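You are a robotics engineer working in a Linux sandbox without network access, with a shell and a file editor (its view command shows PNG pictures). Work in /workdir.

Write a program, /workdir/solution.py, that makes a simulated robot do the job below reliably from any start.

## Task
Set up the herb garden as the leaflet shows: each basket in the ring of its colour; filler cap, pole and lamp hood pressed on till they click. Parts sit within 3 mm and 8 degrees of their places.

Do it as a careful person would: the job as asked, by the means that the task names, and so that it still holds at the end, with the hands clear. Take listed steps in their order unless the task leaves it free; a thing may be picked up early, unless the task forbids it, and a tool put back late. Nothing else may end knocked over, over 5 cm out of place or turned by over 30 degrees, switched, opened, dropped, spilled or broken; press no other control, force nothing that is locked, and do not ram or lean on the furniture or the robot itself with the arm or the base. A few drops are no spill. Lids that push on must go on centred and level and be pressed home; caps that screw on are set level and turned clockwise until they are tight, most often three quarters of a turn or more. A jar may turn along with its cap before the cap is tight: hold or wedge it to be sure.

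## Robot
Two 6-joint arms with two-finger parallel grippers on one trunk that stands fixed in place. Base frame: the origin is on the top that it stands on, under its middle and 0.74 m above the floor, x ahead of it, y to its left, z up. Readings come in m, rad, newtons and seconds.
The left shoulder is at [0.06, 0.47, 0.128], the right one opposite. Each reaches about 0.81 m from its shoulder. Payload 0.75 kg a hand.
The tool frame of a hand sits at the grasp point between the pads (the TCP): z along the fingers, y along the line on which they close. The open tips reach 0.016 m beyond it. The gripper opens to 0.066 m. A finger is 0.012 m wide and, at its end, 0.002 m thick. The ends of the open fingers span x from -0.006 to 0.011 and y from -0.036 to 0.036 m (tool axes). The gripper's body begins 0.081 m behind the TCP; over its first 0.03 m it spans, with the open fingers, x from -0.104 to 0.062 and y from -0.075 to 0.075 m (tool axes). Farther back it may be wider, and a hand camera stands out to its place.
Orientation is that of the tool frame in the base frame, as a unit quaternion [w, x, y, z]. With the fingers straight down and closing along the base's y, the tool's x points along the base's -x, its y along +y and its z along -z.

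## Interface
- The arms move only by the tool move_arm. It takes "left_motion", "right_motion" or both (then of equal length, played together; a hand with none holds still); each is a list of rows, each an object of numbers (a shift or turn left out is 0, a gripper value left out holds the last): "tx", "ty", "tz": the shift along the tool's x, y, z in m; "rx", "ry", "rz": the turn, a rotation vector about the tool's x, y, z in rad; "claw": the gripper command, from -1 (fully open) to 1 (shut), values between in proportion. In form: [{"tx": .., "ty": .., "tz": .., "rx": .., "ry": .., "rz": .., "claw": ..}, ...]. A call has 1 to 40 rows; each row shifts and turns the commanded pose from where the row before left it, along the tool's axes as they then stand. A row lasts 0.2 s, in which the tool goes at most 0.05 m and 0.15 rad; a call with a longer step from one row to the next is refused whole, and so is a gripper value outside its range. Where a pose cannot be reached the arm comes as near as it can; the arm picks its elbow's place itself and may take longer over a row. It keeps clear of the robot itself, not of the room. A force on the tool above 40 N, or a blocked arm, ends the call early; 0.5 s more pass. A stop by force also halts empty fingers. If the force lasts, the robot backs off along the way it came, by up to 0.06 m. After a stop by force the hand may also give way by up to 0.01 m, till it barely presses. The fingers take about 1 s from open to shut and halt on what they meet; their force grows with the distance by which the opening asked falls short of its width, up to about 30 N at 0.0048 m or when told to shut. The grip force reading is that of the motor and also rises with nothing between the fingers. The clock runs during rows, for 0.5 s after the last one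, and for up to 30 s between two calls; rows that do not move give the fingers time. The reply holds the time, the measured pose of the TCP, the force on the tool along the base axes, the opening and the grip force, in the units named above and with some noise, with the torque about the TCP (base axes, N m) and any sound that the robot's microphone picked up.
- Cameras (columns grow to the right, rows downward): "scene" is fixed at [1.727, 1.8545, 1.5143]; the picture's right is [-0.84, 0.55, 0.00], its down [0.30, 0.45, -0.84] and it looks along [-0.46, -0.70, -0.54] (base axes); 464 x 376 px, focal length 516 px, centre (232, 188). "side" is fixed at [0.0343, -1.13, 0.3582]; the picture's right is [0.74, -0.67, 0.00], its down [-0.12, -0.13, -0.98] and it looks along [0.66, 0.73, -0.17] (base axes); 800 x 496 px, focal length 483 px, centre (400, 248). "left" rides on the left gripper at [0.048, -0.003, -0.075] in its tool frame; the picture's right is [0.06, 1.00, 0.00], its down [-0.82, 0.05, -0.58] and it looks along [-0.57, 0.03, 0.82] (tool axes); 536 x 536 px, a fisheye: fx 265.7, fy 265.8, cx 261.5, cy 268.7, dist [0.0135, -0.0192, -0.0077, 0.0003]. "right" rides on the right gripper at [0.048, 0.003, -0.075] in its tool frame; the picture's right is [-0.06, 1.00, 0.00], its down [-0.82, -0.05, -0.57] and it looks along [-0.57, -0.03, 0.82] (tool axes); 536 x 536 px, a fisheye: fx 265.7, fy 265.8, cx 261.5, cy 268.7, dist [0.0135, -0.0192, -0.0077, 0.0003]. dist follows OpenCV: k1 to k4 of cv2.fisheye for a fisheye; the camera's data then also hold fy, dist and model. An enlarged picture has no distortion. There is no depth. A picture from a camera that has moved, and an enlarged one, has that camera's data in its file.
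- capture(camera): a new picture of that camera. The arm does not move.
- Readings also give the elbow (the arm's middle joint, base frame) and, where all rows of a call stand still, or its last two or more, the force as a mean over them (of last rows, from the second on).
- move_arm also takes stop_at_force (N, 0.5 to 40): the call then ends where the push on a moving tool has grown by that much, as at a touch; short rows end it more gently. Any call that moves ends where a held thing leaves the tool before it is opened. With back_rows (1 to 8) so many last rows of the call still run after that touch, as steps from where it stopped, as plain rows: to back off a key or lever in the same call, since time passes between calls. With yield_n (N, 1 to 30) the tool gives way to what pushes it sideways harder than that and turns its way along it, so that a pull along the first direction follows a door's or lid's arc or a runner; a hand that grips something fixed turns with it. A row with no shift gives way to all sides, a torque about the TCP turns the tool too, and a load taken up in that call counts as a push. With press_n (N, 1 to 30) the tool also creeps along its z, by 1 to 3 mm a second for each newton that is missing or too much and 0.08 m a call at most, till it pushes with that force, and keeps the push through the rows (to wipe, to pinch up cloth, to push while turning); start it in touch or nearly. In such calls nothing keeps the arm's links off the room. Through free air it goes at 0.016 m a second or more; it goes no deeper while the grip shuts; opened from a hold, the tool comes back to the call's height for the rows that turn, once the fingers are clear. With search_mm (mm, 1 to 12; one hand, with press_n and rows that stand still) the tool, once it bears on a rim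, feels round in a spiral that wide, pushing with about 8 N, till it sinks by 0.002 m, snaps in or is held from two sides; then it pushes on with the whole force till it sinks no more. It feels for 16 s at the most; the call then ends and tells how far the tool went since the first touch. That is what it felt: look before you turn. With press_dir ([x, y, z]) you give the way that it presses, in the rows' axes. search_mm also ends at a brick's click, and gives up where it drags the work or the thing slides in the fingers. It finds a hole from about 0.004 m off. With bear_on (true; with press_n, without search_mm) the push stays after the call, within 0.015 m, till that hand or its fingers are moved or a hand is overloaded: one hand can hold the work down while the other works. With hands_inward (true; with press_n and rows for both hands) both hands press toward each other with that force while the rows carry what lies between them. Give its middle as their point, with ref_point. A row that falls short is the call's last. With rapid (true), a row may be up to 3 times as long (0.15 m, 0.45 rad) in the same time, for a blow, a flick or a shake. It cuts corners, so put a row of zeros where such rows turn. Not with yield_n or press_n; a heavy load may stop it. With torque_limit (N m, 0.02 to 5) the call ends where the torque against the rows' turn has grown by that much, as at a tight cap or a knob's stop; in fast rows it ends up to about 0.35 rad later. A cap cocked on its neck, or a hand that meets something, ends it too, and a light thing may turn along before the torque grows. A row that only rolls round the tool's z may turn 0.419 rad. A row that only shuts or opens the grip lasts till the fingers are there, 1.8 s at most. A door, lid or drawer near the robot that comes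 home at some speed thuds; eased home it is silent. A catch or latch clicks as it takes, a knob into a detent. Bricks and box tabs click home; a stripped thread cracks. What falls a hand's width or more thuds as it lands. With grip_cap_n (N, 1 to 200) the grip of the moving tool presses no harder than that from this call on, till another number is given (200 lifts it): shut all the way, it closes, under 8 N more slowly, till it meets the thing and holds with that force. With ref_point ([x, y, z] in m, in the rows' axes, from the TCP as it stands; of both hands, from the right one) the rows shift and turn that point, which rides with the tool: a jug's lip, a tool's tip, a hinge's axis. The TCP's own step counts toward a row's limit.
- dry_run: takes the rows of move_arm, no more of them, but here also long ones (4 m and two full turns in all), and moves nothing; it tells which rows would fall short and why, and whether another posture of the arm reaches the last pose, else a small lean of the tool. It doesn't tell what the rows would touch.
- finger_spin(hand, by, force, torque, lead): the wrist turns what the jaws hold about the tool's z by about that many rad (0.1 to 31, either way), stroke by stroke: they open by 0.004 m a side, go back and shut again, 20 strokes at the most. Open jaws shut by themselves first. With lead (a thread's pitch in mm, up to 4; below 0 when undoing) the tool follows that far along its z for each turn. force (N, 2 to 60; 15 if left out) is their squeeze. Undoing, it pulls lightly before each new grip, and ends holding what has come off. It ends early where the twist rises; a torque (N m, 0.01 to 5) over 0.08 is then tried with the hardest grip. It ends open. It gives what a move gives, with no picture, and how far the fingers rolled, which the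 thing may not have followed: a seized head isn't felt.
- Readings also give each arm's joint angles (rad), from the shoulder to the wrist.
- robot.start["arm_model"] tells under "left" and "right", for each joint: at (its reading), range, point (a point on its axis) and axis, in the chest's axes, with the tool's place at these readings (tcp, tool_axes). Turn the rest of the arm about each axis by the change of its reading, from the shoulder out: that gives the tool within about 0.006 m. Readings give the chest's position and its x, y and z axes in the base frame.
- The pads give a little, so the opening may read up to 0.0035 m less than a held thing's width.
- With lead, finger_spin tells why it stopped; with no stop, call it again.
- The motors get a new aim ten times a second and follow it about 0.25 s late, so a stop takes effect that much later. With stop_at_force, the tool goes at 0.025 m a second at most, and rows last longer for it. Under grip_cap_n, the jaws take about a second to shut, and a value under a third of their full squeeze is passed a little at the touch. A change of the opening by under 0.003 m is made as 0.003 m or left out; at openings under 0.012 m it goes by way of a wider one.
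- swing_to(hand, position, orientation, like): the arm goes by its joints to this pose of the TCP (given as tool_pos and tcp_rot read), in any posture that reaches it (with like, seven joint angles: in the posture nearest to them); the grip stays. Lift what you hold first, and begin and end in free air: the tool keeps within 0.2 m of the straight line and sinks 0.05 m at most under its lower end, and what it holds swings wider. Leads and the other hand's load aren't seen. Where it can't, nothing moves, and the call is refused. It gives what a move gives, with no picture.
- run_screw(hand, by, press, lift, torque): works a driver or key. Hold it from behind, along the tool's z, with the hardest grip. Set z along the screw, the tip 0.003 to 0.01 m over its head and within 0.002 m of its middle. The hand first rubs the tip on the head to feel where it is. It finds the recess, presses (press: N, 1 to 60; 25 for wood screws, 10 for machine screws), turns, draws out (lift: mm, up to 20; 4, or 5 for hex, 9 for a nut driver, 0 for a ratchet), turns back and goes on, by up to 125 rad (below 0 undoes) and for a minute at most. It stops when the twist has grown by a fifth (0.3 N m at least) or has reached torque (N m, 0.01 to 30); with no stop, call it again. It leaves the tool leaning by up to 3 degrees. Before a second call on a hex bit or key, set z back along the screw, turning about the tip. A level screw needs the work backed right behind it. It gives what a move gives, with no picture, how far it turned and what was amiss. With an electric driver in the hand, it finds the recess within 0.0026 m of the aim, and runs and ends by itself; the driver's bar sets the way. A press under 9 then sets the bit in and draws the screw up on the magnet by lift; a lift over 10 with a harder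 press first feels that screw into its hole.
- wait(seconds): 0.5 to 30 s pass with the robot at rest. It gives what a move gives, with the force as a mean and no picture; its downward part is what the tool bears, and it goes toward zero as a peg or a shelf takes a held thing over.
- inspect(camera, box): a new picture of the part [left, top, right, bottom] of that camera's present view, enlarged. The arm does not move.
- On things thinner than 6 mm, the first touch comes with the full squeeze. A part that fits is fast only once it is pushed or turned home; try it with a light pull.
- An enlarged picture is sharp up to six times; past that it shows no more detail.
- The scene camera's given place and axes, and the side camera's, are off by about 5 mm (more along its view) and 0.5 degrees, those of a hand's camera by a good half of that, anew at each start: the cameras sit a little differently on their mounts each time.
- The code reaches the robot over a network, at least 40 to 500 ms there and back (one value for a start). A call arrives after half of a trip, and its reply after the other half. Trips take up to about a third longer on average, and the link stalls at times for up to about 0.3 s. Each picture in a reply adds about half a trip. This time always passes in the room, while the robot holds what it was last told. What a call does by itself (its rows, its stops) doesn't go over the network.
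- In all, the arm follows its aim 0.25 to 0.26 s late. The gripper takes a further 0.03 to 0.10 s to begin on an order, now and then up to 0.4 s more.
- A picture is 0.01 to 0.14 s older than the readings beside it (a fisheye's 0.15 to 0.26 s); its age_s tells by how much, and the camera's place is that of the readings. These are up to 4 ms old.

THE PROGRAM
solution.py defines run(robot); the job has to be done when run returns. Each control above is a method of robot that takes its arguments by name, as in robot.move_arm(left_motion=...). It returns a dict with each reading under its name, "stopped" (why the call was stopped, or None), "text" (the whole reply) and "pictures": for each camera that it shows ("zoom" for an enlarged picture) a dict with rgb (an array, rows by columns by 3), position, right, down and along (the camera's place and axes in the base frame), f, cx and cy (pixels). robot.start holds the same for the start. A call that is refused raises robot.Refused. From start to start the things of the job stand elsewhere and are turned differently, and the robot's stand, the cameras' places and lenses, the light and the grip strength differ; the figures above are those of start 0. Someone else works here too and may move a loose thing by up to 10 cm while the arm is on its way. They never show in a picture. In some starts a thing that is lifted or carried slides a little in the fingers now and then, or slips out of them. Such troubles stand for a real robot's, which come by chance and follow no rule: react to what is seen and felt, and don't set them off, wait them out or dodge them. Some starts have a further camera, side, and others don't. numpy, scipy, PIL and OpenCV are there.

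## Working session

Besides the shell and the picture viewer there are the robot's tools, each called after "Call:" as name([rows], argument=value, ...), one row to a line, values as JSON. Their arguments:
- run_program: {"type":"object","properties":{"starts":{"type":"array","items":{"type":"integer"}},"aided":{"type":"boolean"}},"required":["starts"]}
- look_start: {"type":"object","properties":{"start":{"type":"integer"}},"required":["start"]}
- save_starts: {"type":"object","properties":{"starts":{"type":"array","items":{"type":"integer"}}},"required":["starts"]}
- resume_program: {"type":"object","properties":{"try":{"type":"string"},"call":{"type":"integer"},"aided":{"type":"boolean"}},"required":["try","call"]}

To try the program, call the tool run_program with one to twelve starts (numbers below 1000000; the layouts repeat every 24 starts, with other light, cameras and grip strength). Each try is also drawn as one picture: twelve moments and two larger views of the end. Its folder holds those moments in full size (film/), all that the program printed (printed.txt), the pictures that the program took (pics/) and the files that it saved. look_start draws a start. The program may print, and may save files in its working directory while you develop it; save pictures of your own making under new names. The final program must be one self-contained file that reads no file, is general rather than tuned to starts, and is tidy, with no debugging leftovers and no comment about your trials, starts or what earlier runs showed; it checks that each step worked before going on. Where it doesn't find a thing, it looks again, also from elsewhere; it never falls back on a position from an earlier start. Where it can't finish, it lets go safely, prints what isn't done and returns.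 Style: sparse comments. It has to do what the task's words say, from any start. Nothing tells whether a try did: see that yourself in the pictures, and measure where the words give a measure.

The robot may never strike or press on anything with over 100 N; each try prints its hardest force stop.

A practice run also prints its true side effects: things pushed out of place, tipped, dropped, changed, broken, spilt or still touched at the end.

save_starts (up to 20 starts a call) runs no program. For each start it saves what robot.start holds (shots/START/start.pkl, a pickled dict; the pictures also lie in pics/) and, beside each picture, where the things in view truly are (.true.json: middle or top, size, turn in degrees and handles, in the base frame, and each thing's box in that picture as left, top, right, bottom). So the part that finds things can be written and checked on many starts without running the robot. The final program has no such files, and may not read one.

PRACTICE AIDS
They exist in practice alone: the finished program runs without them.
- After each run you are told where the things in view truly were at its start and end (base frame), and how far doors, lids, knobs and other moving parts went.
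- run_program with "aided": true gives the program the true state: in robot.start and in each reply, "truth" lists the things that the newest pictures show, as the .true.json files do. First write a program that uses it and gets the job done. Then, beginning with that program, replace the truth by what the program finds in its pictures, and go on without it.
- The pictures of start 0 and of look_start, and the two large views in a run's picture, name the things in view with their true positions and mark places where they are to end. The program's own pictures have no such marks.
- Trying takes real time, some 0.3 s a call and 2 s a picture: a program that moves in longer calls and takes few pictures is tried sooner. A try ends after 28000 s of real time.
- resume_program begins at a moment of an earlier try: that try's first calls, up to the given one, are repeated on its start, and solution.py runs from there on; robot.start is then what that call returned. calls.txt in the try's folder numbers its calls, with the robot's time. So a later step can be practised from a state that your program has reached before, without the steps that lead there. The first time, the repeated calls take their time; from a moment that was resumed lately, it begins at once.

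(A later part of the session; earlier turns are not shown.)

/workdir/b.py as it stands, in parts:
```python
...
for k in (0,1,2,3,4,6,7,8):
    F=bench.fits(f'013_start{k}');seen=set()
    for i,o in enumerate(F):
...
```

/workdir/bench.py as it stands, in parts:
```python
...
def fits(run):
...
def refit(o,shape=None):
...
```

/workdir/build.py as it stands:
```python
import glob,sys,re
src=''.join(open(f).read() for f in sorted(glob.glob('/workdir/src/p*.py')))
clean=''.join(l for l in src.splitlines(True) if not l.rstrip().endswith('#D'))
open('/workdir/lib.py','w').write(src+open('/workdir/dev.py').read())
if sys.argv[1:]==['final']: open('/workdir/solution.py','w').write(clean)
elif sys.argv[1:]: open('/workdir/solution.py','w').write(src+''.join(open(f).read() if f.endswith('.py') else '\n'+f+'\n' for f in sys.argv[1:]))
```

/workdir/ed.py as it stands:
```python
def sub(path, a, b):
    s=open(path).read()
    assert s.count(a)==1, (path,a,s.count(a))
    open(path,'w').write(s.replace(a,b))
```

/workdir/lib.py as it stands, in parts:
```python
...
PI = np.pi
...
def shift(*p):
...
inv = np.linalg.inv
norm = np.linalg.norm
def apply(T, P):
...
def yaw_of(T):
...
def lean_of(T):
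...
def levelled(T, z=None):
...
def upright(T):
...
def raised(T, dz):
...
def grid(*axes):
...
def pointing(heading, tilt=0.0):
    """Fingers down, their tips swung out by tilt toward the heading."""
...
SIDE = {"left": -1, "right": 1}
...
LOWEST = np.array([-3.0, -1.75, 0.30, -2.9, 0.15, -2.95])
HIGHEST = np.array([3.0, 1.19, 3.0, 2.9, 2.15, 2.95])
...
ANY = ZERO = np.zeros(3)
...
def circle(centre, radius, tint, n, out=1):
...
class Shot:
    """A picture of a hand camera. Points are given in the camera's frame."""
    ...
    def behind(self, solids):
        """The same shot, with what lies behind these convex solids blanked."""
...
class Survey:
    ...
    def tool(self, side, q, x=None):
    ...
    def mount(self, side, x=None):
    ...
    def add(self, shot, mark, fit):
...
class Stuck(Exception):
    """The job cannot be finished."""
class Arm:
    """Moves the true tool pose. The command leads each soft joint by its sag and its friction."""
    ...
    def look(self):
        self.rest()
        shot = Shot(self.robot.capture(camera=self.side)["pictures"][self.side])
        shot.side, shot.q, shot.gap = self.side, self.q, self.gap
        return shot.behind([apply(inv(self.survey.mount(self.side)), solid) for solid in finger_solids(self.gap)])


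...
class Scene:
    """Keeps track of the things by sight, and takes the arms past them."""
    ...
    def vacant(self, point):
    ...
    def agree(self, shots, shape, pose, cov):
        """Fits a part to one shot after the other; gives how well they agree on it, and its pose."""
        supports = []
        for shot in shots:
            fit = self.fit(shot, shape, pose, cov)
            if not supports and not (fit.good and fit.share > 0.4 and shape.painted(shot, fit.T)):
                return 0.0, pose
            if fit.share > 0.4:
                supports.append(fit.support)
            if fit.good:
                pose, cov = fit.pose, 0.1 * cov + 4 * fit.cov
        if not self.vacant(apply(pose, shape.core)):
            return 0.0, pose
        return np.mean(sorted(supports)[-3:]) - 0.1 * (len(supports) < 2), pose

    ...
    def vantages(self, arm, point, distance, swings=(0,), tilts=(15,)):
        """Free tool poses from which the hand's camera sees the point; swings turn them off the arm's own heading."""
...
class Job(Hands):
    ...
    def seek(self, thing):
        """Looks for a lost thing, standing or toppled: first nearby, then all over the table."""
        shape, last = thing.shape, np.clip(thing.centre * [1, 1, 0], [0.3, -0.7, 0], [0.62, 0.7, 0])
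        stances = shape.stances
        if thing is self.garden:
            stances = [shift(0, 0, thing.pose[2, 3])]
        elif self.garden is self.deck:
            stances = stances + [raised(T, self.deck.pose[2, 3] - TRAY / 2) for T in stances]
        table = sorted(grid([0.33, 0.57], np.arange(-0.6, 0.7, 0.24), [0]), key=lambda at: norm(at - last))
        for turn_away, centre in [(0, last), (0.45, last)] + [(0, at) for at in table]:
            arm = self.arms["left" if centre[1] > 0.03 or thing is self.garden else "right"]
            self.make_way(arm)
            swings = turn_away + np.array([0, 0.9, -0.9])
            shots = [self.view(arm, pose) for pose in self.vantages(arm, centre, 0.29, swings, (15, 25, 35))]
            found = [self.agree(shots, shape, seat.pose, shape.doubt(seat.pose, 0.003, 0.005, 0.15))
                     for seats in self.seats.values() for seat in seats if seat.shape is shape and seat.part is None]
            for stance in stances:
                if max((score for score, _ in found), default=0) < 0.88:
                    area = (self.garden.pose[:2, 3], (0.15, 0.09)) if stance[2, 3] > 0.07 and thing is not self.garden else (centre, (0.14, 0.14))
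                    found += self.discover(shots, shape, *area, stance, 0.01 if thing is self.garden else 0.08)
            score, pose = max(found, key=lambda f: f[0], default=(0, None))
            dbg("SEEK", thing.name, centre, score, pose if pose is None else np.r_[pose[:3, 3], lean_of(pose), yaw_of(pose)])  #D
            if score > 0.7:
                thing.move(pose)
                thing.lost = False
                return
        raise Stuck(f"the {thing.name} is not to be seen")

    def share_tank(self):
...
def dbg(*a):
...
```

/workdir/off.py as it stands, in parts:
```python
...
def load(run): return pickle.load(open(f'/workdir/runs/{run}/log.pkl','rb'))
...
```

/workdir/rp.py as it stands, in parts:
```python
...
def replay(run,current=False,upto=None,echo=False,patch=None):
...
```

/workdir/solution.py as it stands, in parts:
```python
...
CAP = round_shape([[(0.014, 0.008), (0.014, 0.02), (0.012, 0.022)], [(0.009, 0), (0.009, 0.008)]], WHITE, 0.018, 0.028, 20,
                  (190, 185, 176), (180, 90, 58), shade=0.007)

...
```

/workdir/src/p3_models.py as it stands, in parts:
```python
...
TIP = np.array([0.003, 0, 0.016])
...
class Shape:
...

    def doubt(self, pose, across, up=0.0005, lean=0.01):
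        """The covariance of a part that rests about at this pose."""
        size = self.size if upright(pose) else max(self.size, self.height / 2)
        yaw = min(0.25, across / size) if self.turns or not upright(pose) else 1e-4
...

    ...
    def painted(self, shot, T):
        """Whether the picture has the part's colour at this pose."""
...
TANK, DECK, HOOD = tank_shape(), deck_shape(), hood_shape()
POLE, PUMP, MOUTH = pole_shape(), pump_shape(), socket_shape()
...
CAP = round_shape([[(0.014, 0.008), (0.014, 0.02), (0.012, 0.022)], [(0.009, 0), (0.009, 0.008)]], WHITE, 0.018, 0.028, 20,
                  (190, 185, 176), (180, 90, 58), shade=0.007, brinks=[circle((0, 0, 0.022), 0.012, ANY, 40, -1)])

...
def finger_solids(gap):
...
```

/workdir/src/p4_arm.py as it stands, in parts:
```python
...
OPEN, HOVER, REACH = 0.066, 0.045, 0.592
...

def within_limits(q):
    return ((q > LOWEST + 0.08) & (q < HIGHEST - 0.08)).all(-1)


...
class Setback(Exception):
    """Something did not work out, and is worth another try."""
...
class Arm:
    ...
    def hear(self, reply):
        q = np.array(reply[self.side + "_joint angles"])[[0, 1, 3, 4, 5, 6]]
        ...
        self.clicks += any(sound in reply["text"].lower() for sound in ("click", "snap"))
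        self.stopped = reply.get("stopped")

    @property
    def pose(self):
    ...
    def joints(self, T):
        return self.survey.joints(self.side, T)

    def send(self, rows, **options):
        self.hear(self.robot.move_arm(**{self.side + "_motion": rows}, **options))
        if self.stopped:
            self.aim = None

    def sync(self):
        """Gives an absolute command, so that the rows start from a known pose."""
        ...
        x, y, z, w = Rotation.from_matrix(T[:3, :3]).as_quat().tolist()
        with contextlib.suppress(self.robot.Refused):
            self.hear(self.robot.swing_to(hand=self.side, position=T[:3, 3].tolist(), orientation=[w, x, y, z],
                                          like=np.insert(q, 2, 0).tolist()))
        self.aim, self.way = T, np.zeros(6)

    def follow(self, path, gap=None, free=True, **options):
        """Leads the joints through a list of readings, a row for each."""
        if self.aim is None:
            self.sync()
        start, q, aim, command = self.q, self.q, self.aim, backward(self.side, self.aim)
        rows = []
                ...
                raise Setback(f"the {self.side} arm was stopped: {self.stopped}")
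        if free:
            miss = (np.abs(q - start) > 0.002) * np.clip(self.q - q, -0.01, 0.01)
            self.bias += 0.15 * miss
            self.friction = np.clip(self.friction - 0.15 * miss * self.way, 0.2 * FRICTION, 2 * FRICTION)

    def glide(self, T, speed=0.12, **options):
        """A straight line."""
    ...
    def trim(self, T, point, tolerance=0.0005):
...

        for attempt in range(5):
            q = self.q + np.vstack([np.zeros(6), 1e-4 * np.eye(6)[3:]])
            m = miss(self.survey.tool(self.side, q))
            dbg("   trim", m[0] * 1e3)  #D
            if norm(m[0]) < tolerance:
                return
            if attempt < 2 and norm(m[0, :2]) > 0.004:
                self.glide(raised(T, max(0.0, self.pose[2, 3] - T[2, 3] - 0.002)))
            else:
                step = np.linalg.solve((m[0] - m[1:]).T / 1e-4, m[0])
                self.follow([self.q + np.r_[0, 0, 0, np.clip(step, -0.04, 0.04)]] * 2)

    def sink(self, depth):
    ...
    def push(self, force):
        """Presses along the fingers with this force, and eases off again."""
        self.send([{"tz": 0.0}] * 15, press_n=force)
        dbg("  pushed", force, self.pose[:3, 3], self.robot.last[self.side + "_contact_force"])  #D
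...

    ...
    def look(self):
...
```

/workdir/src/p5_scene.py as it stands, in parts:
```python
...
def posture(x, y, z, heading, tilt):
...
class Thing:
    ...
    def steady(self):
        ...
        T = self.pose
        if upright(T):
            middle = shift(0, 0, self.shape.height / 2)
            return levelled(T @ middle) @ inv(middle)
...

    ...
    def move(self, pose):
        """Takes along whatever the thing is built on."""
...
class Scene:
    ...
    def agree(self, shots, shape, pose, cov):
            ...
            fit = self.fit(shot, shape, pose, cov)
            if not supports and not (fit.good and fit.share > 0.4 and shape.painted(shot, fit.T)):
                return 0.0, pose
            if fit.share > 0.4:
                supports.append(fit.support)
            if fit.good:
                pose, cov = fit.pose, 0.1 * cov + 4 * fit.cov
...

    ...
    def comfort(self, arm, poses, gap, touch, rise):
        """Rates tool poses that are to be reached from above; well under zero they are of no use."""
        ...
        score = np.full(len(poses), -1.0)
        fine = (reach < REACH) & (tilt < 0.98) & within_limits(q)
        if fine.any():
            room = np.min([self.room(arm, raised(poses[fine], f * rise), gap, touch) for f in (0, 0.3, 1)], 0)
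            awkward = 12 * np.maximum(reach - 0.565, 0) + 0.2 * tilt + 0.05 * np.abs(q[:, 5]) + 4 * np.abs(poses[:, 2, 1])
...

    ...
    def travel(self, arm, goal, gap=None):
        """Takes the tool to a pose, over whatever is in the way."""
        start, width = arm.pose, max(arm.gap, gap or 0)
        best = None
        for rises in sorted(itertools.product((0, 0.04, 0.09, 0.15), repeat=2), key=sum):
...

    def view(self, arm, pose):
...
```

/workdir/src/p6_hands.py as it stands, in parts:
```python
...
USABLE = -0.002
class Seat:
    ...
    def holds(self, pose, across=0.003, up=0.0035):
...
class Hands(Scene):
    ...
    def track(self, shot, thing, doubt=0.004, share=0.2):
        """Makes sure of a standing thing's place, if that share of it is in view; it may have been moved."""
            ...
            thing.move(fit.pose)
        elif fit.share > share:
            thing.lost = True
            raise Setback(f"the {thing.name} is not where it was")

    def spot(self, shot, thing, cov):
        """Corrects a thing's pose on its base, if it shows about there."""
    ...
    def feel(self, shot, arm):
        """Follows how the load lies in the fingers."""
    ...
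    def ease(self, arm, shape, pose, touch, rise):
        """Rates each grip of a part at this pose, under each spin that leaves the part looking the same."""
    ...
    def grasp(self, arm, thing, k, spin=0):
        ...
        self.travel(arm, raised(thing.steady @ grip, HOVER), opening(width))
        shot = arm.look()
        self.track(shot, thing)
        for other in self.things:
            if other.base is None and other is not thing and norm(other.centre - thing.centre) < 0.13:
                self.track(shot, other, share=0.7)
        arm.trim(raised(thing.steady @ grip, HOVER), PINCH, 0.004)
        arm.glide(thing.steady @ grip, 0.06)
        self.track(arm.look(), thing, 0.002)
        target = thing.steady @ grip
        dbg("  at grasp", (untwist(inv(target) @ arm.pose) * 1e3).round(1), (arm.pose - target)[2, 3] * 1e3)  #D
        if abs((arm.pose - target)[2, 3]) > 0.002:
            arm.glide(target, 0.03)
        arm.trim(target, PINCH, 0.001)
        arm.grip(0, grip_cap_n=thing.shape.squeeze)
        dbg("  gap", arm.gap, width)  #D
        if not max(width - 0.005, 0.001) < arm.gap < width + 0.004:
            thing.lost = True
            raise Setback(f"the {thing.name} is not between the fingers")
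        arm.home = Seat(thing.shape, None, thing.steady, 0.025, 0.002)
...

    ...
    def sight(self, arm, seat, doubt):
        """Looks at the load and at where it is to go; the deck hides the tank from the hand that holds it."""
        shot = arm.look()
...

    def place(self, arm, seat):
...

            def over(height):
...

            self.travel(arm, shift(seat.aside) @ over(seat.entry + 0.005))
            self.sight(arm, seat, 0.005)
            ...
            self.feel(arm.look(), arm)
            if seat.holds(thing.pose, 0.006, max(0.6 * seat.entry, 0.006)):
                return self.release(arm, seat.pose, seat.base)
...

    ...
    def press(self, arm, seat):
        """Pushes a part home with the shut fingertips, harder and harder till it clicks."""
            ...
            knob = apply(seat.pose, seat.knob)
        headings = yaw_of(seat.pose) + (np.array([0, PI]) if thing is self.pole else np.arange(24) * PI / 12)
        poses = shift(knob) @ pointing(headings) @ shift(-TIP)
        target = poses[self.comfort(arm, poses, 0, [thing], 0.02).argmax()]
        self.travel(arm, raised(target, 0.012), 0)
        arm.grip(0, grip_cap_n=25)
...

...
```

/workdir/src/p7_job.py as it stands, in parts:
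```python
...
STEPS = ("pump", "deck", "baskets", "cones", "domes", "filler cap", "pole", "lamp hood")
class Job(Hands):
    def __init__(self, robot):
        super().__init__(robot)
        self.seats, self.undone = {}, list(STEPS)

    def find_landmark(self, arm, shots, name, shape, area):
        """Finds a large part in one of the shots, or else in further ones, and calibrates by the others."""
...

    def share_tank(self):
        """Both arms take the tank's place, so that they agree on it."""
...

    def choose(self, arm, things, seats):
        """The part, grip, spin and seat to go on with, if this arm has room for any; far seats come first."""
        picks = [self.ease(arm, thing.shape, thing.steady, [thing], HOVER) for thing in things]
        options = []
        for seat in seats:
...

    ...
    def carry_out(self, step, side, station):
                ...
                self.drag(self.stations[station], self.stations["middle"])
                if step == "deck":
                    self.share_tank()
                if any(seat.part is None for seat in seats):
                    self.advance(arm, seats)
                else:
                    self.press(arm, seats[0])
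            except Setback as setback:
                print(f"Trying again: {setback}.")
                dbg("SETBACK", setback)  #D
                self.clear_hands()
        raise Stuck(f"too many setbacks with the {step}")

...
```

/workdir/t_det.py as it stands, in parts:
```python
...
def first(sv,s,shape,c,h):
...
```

```bash
cd /workdir && export OMP_NUM_THREADS=1 && cat > a.py <<'E'
from ed import sub
A,S,H,J,M='src/p4_arm.py','src/p5_scene.py','src/p6_hands.py','src/p7_job.py','src/p3_models.py'
sub(M,'up=0.0005, lean=0.01','up=0.0015, lean=0.01')
sub(A,'''        return self.survey.joints(self.side, T)
''','''        return np.clip(self.survey.joints(self.side, T), LOWEST, HIGHEST)
''')
sub(A,'''        with contextlib.suppress(self.robot.Refused):
            self.hear(self.robot.swing_to(hand=self.side, position=T[:3, 3].tolist(), orientation=[w, x, y, z],
                                          like=np.insert(q, 2, 0).tolist()))
        self.aim, self.way = T, np.zeros(6)
''','''        try:
            self.hear(self.robot.swing_to(hand=self.side, position=T[:3, 3].tolist(), orientation=[w, x, y, z],
                                          like=np.insert(q, 2, 0).tolist()))
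        except self.robot.Refused:
            if self.aim is not None:
                return
        self.aim, self.way = T, np.zeros(6)
''')
sub(A,'''        if self.stopped:
            self.aim = None

''','''        if self.stopped or self.short:
            self.aim = None

''')
sub(A,'''        self.stopped = reply.get("stopped")
''','''        self.stopped, self.short = reply.get("stopped"), "out of reach" in reply["text"]
''')
sub(A,'''        if free:
            miss = (np.abs(q - start) > 0.002) * np.clip(self.q - q, -0.01, 0.01)
''','''        if free and np.abs(self.q - q).max() > 0.04:
            dbg("ASTRAY", self.q - q)  #D
            self.aim = None
        elif free:
            miss = (np.abs(q - start) > 0.002) * np.clip(self.q - q, -0.01, 0.01)
''')
sub(A,'''        for attempt in range(5):
            q = self.q + np.vstack([np.zeros(6), 1e-4 * np.eye(6)[3:]])
            m = miss(self.survey.tool(self.side, q))
            dbg("   trim", m[0] * 1e3)  #D
            if norm(m[0]) < tolerance:
                return
            if attempt < 2 and norm(m[0, :2]) > 0.004:
                self.glide(raised(T, max(0.0, self.pose[2, 3] - T[2, 3] - 0.002)))
            else:
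                step = np.linalg.solve((m[0] - m[1:]).T / 1e-4, m[0])
                self.follow([self.q + np.r_[0, 0, 0, np.clip(step, -0.04, 0.04)]] * 2)
''','''        for attempt in range(9):
            q = self.q + np.vstack([np.zeros(6), 1e-4 * np.eye(6)[3:]])
            m, high = miss(self.survey.tool(self.side, q)), (self.pose - T)[2, 3]
            dbg("   trim", m[0] * 1e3, high * 1e3)  #D
            if attempt < 3 and (norm(m[0, :2]) > max(0.004, tolerance) or high < -0.004):
                self.glide(raised(T, max(0.0, high - 0.002)))
            elif norm(m[0]) < tolerance + 0.0003 * max(0, attempt - 2):
                return
            else:
                step = np.linalg.solve((m[0] - m[1:]).T / 1e-4, m[0])
                self.follow([self.q + np.r_[0, 0, 0, np.clip(step, -0.04, 0.04)]] * 2)
        raise Setback(f"the {self.side} hand does not get to its place")
''')
sub(A,'''        """Presses along the fingers with this force, and eases off again."""
        self.send([{"tz": 0.0}] * 15, press_n=force)''','''        """Presses straight down with this force, and eases off again."""
        self.send([{"tz": 0.0}] * 15, press_n=force, press_dir=(-self.pose[2, :3]).tolist())''')
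sub(S,'''        if upright(T):
            middle = shift(0, 0, self.shape.height / 2)''','''        if lean_of(T) < min(0.1, 0.004 / max(self.shape.size, self.shape.height / 2)):
            middle = shift(0, 0, self.shape.height / 2)''')
sub(S,'''            if not supports and not (fit.good and fit.share > 0.4 and shape.painted(shot, fit.T)):
                return 0.0, pose
            if fit.share > 0.4:
                supports.append(fit.support)
''','''            painted = fit.share > 0.4 and shape.painted(shot, fit.T)
            if not supports and not (fit.good and painted):
                return 0.0, pose
            if fit.share > 0.4:
                supports.append(fit.support * (1 if painted else 0.7))
''')
sub(S,'''        fine = (reach < REACH) & (tilt < 0.98) & within_limits(q)
''','''        fine = (reach < REACH) & (tilt < 0.98) & within_limits(q)
        fine &= within_limits(arm.joints(raised(poses, rise)), 0.01)
''')
sub(A,'''def within_limits(q):
    return ((q > LOWEST + 0.08) & (q < HIGHEST - 0.08)).all(-1)''','''def within_limits(q, margin=0.08):
    return ((q > LOWEST + margin) & (q < HIGHEST - margin)).all(-1)''')
sub(S,'''        start, width = arm.pose, max(arm.gap, gap or 0)
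''','''        arm.sync()
        start, width = arm.pose, max(arm.gap, gap or 0)
''')
sub(H,'''        elif fit.share > share:
            thing.lost = True
''','''        elif fit.share > share and not (thing.shape.paint and fit.support > 0.45 and thing.shape.painted(shot, fit.T)):
            thing.lost = True
''')
sub(H,'''        shot = arm.look()
        if seat.base and arm.load is self.deck:
            watcher = self.arms["left" if arm.side == "right" else "right"]
            watch = posture(-0.02, -0.22 * SIDE[watcher.side], 0.17, 85 * SIDE[watcher.side], 35)
            self.track(self.view(watcher, shift(self.tank.pose[:3, 3]) @ watch), self.tank, doubt)
        elif seat.base:
            self.track(shot, self.tank, doubt)
            if seat.base.shape in (MOUTH, POLE):
                self.spot(shot, seat.base, seat.base.shape.doubt(seat.base.pose, 0.0015))
        self.feel(shot, arm)
''','''        shot = arm.look()
        if seat.base and arm.load is not self.deck:
            self.track(shot, self.tank, doubt)
            if seat.base.shape in (MOUTH, POLE):
                self.spot(shot, seat.base, seat.base.shape.doubt(seat.base.pose, 0.0015))
        self.feel(shot, arm)
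        if seat.base and arm.load is self.deck:
            self.watch(self.arms["left" if arm.side == "right" else "right"])

    def watch(self, arm):
        """The deck hides the tank from the hand that holds it, so the other hand measures the one against the other."""
        tank, deck, s = self.tank, self.deck, SIDE[arm.side]
        shot = self.view(arm, shift(tank.pose[:3, 3]) @ posture(-0.02, -0.17 * s, 0.22, 85 * s, 30))
        self.track(shot, tank, 0.005)
        fit = self.fit(shot, DECK, deck.pose, DECK.doubt(deck.pose, 0.004, 0.004, 0.02), deck)
        if fit.good:
            tank.move(levelled(deck.pose) @ inv(levelled(fit.pose)) @ tank.pose)
''')
sub(H,'''"""Looks at the load and at where it is to go; the deck hides the tank from the hand that holds it."""''','''"""Looks at the load and at where it is to go."""''')
s=open(H).read().replace('over(seat.entry + 0.005)','over(seat.entry + 0.008)');open(H,'w').write(s)
sub(H,'''seat.holds(thing.pose, 0.006, max(0.6 * seat.entry, 0.006))''','''seat.holds(thing.pose, 0.0045, seat.drop + (0.004 if seat.knob is None else 0.6 * seat.entry))''')
sub(H,'''        headings = yaw_of(seat.pose) + (np.array([0, PI]) if thing is self.pole else np.arange(24) * PI / 12)
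        poses = shift(knob) @ pointing(headings) @ shift(-TIP)
        target = poses[self.comfort(arm, poses, 0, [thing], 0.02).argmax()]
''','''        headings = yaw_of(seat.pose) + np.linspace(0, 2 * PI, 2 if thing is self.pole else 24, endpoint=False)
        poses = shift(knob) @ pointing(*grid(headings, np.radians([0, 7, 14, 21])).T) @ shift(-TIP)
        score = self.comfort(arm, poses, 0, [thing], 0.02)
        if score.max() < USABLE:
            raise Setback(f"the {thing.name} is out of reach")
        target = raised(poses[score.argmax()], 0.005 * np.sin(lean_of(poses[score.argmax()])))
        dbg("  press tilt", np.degrees(lean_of(target)), score.max())  #D
''')
s=open(J).read();a=s.index('    def share_tank');b=s.index('    def choose');open(J,'w').write(s[:a]+s[b:])
sub(J,'''                if step == "deck":
                    self.share_tank()
''','')
sub(J,'''        self.seats, self.undone = {}, list(STEPS)
''','''        self.seats, self.undone = {}, list(STEPS)
        self.setbacks, self.dice = 0, np.random.default_rng(0)
''')
sub(J,'''        """The part, grip, spin and seat to go on with, if this arm has room for any; far seats come first."""
        picks = [self.ease(arm, thing.shape, thing.steady, [thing], HOVER) for thing in things]
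''','''        """The part, grip, spin and seat to go on with, if this arm has room for any.

        Far seats come first. Setbacks vary the choice, so that the same thing is not tried over and over.
        """
        picks = [self.ease(arm, thing.shape, thing.steady, [thing], HOVER) for thing in things]
        picks = [pick * self.dice.uniform(0.75 ** max(self.setbacks - 1, 0), 1, pick.shape) for pick in picks]
''')
sub(J,'''                    self.press(arm, seats[0])
            except Setback as setback:
''','''                    self.press(arm, seats[0])
                self.setbacks = 0
            except Setback as setback:
                self.setbacks += 1
''')
E
python3 a.py && python3 build.py && grep -n "def seek" -A28 src/p7_job.py | head -5; grep -h "SEEK" runs/013_start*/dbg.txt | awk '{print $3,$4,$(NF-6),$(NF-5),$(NF-4),$(NF-3),$(NF-2),$(NF-1),$NF}' | sort | uniq | head -60
```

```text
90:    def seek(self, thing):
91-        """Looks for a lost thing, standing or toppled: first nearby, then all over the table."""
92-        shape, last = thing.shape, np.clip(thing.centre * [1, 1, 0], [0.3, -0.7, 0], [0.62, 0.7, 0])
93-        stances = shape.stances
94-        if thing is self.garden:
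blue basket 0.911 [ 0.5242 -0.162 0.0034 0.0508 0.5781]
blue basket 0.944 [ 0.5241 -0.1619 0.0035 0.0524 0.5648]
blue basket [ 0.5241 -0.1618 0.0037 0.047 0.573 ]
blue basket ] 0 [0.5034 0.0554 0.045 0. 0.0339]
cone [ 0 [ 0.372 -0.0058 0.0491 0. 0.0312]
cone [ 0 [ 0.3738 -0.0071 0.0489 0. 0.0431]
cone [ 0.675 [ 0.5047 -0.0286 0.0801 1.4218 -0.0309]
cone [ 0.693 [ 0.2762 -0.124 0.0215 1.3398 -1.8964]
cone [ 0.696 [ 0.6035 0.0882 0.0855 1.5229 -1.8058]
cone [ 0.889 [ 0.5238 -0.3399 0.0041 0.0037 0.2568]
cone [ 0.899 [ 0.5949 -0.2922 0.0037 0.0109 0.3252]
cone [ 1 [ 0.6388 -0.301 0.0043 0.0128 0.2608]
cone [ 1 [ 0.6392 -0.3011 0.0045 0.0195 0.2633]
cone [ 1 [ 0.6393 -0.3009 0.0043 0.0169 0.2657]
cone [ 1 [ 0.6393 -0.301 0.0042 0.0192 0.2569]
cone [ 1 [ 0.6393 -0.301 0.0043 0.0164 0.2549]
cone [ 1 [ 0.6395 -0.3008 0.0044 0.0172 0.2701]
cone [ [ 0.433 -0.0321 0.0085 1.525 -3.14 ]
cone [0.33 0.856 [ 0.5602 -0.0547 0.0869 1.4721 -1.7881]
cone [0.33 ] 0.763 [0.4256 0.0943 0.011 1.603 3.0275]
deck [ 0.996 [ 0.4194 -0.2365 0.0162 0.0052 1.6214]
deck [0.4598 ] 0.998 [0.4602 0.0321 0.0836 0.071 0.0435]
deck [0.4599 ] 0.993 [0.46 0.0321 0.0835 0.0714 0.0429]
deck [0.46 ] 0.993 [0.4599 0.0318 0.0839 0.0695 0.0433]
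deck [0.46 ] 0.996 [0.4598 0.0322 0.0833 0.0713 0.0429]
deck [0.46 ] 0.998 [0.46 0.0321 0.0834 0.0707 0.0443]
deck [0.46 ] 0.998 [0.46 0.0323 0.0834 0.0709 0.0424]
deck [0.4602 ] 0.996 [0.4601 0.0322 0.0834 0.0704 0.0429]
deck [0.4608 ] 0.984 [0.4618 0.0335 0.083 0.0679 0.0294]
deck [0.4615 ] 0.996 [0.46 0.0321 0.0837 0.0716 0.0441]
deck [0.4618 ] 0.996 [0.4615 0.0337 0.0837 0.0706 0.0308]
pump [0.535 ] 1 [0.5356 0.4693 0.0044 0.0388 1.5195]
purple basket 0.863 [ 0.6286 -0.106 0.0038 0.013 0.5515]
purple basket 0.881 [ 0.6288 -0.106 0.0037 0.0096 0.5397]
purple basket 0.89 [ 0.6077 -0.1169 0.0048 0.0055 0.5809]
purple basket 0.89 [ 0.6286 -0.1061 0.0037 0.0181 0.5411]
purple basket 0.89 [ 0.6286 -0.1063 0.0041 0.0166 0.5494]
purple basket 0.921 [ 0.6071 -0.1172 0.0044 0.0224 0.5726]
purple basket 0.921 [ 0.6075 -0.1176 0.0045 0.0187 0.5726]
purple basket 0.93 [ 0.6074 -0.1172 0.0042 0.02 0.5725]
red basket 0.933 [ 0.6308 -0.34 0.0037 0.077 0.2034]
red basket 0.948 [ 0.6308 -0.3397 0.0037 0.0817 0.2155]
red basket 0.953 [ 0.5965 -0.3467 0.0049 0.0597 0.2142]
red basket 0.962 [ 0.5964 -0.3463 0.0047 0.0593 0.2236]
red basket 0.967 [ 0.6313 -0.3097 0.0048 0.0344 0.2623]
red basket 0.972 [ 0.6016 -0.3489 0.0046 0.0592 0.2446]
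red basket 0.972 [ 0.6319 -0.3097 0.0047 0.0332 0.2575]
red basket 0.976 [ 0.6015 -0.3486 0.0043 0.0659 0.2295]
red basket 0.976 [ 0.632 -0.3095 0.0046 0.0289 0.2678]
red basket 0.976 [ 0.632 -0.3095 0.0048 0.0297 0.2646]
red basket 0.977 [ 0.6313 -0.3099 0.0046 0.0373 0.2646]
red basket 0.977 [ 0.6317 -0.3096 0.0047 0.0331 0.2581]
red basket 0.981 [ 0.6316 -0.3101 0.0046 0.0355 0.2642]
red basket 0.986 [ 0.6309 -0.31 0.0051 0.041 0.2627]
red basket 0.986 [ 0.6314 -0.3098 0.005 0.0333 0.2605]
red basket 0.986 [ 0.6317 -0.3101 0.0048 0.0332 0.2664]
red basket 0.986 [ 0.6319 -0.3096 0.0045 0.0375 0.2577]
red basket 0.995 [ 0.632 -0.3098 0.0046 0.0323 0.2563]
red basket [ 0.6308 -0.3402 0.0037 0.083 0.196 ]
red basket [ 0.6314 -0.3099 0.005 0.0362 0.273 ]
```

```bash
cd /workdir && export OMP_NUM_THREADS=1 && cat > a.py <<'E'
from ed import sub
A,S,H,J,M='src/p4_arm.py','src/p5_scene.py','src/p6_hands.py','src/p7_job.py','src/p3_models.py'
sub(J,'''            score, pose = max(found, key=lambda f: f[0], default=(0, None))
            dbg("SEEK", thing.name, centre, score, pose if pose is None else np.r_[pose[:3, 3], lean_of(pose), yaw_of(pose)])  #D
            if score > 0.7:
                thing.move(pose)
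                thing.lost = False
                return
        raise Stuck(f"the {thing.name} is not to be seen")
''','''            dbg("SEEK", thing.name, centre, len(found))  #D
            for score, pose in sorted(found, key=lambda f: -f[0])[:3]:
                if score > 0.66 and self.recognise(arm, thing, pose):
                    return
        raise Stuck(f"the {thing.name} is not to be seen")

    def recognise(self, arm, thing, pose):
        """Takes a closer look at what may be the lost thing; the large parts need none."""
        shape = thing.shape
        thing.move(pose)
        thing.lost = False
        if shape.size < 0.1:
            near = self.vantages(arm, thing.centre, 0.13 + shape.height, (0, 0.9, -0.9), (15, 25, 35))
            shots = [self.view(arm, at) for at in near]
            thing.lost = True
            score, pose = self.agree(shots, shape, pose, shape.doubt(pose, 0.002, 0.002, 0.03))
            thing.move(pose)
            thing.lost = score < 0.74
            dbg("CLOSER", score, len(shots))  #D
        dbg("CANDIDATE", thing.lost, np.r_[pose[:3, 3], lean_of(pose), yaw_of(pose)])  #D
        return not thing.lost
''')
sub(S,'''        if not self.vacant(apply(pose, shape.core)):''','''        if not supports or not self.vacant(apply(pose, shape.core)):''')
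E
python3 a.py && python3 build.py dev.py && python3 -c "import lib" && cat > a.py <<'E'
# stock-taking with the new vision on the old shots: only the parts that match the new lookouts are used
import rp,off,lib,sys
from lib import *
import truth
for k in (1,3,7):
    L=off.load(f'013_start{k}')
    m,job=rp.replay(f'013_start{k}',upto=45,patch=lambda m:(setattr(m,'KEPT',None),setattr(m,'print',lambda *a:None)))
    print(k,[l[5:].split()[1] for l in m._out if 'found' in l])
    def patch(m):
        m.KEPT=None;m.Scene.travel=lambda self,arm,goal,gap=None:None
        def look(self):
            log=m.LOG
            while log.old[len(log.log)][0]!='capture':
                e=log.old[len(log.log)];log.log.append(e)
                if not isinstance(e[2],str) and 'clock' in e[2]: last=e[2]
            self.hear(last);shot=m.Shot(log.capture()['pictures'][self.side]);shot.side,shot.q,shot.gap=self.side,self.q,self.gap
            return shot.behind([apply(inv(self.survey.mount(self.side)),s) for s in finger_solids(self.gap)])
        m.Arm.look=look;m.Job.work=m.Job.take_stock
    m,job=rp.replay(f'013_start{k}',True,patch=patch)
    print(k,[l[5:].split()[1] for l in m._out if 'found' in l],[t.name for t in job.things if t.lost])
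E
python3 a.py
```

```text
1 ['0.954', '0.926', '0.93', '0.853', '0.944', '1', '1', '0.995', '0.943', '0.9', '0.984', '0.957', '0.943', '0.943', '0.907', '0.853', '0.888', '0.901']
1 ['0.979', '0.967', '1', '0.917', '0.959', '1', '1', '0.995', '0.957', '0.9', '0.984', '0.963', '0.943', '0.94', '0.9', '0.864', '0.9', '0.715'] []
3 ['0.946', '0.934', '0.944', '0.888', '0.913', '1', '1', '0.976', '0.972', '0.9', '1', '0.661', '0.953', '0.95', '0.927', '0.917', '0.913', '0.926', '0.965']
3 ['0.977', '0.94', '0.977', '0.972', '0.927', '1', '1', '0.976', '0.972', '0.9', '1', '0.953', '0.95', '0.927', '0.917', '0.913', '0.925', '0.742'] []
7 ['0.933', '0.953', '0.967', '0.89', '0.953', '0.991', '0.967', '0.937', '0.924', '0.9', '1', '0.963', '0.94', '0.917', '0.913', '0.836', '0.903', '0.839']
7 ['0.996', '0.966', '0.992', '0.982', '0.963', '0.991', '0.967', '0.962', '0.955', '0.9', '1', '0.963', '0.94', '0.917', '0.913', '0.836', '0.919', '0.679'] []
```

```bash
cd /workdir && export OMP_NUM_THREADS=1 && python3 - <<'E'
from ed import sub
sub('src/p3_models.py',''', shade=0.007, brinks=[circle((0, 0, 0.022), 0.012, ANY, 40, -1)])''',''', shade=0.007)''')
E
python3 build.py && python3 b.py new CAP && python3 a.py | awk 'NR%2==0' && python3 - <<'E'
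import bench,off
items=[]
for k in (0,4):
    F=[o for o in bench.fits(f'013_start{k}') if o['kind']=='CAP' and o['held']];seen=set()
    for o in F:
        if o['n'] not in seen: seen.add(o['n']);items.append(bench.refit(o))
print([(i[0],round(float(i[2].support),2)) for i in items])
E
```

```text
CAP          n=  15 sup p1,5,25,50 [0.8  0.87 0.94 0.97]  <.6:   0 (old   0) moved p50,95 [0.  0.1] | neg n=6 p50,90,max [0.16 0.25 0.28] painted max 0.17
CAP_held     n=   8 sup p1,5,25,50 [0.74 0.75 0.83 0.87]  <.6:   0 (old   2) moved p50,95 [0.3 0.6] | neg n=1 p50,90,max [0. 0. 0.] painted max 0.00
CAP_in       n=   8 sup p1,5,25,50 [0.86 0.89 0.96 0.97]  <.6:   0 (old   0) moved p50,95 [0. 0.] | neg n=3 p50,90,max [0.15 0.2  0.21] painted max 0.21
1 ['0.979', '0.967', '1', '0.917', '0.959', '1', '1', '0.995', '0.957', '0.9', '0.984', '0.963', '0.943', '0.94', '0.9', '0.864', '0.9', '0.894'] []
3 ['0.977', '0.94', '0.977', '0.972', '0.927', '1', '1', '0.976', '0.972', '0.9', '1', '0.953', '0.95', '0.927', '0.917', '0.913', '0.925', '0.972'] []
7 ['0.996', '0.966', '0.992', '0.982', '0.963', '0.991', '0.967', '0.962', '0.955', '0.9', '1', '0.963', '0.94', '0.917', '0.913', '0.836', '0.919', '0.859'] []
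[(753, 0.88), (756, 0.97), (759, 0.97), (767, 0.76), (776, 0.85), (780, 1.0), (783, 0.87), (790, 0.74)]
```

```bash
cd /workdir && python3 build.py dev.py && mkdir -p old && cp solution.py old/014.py
```

```text
(no output)
```

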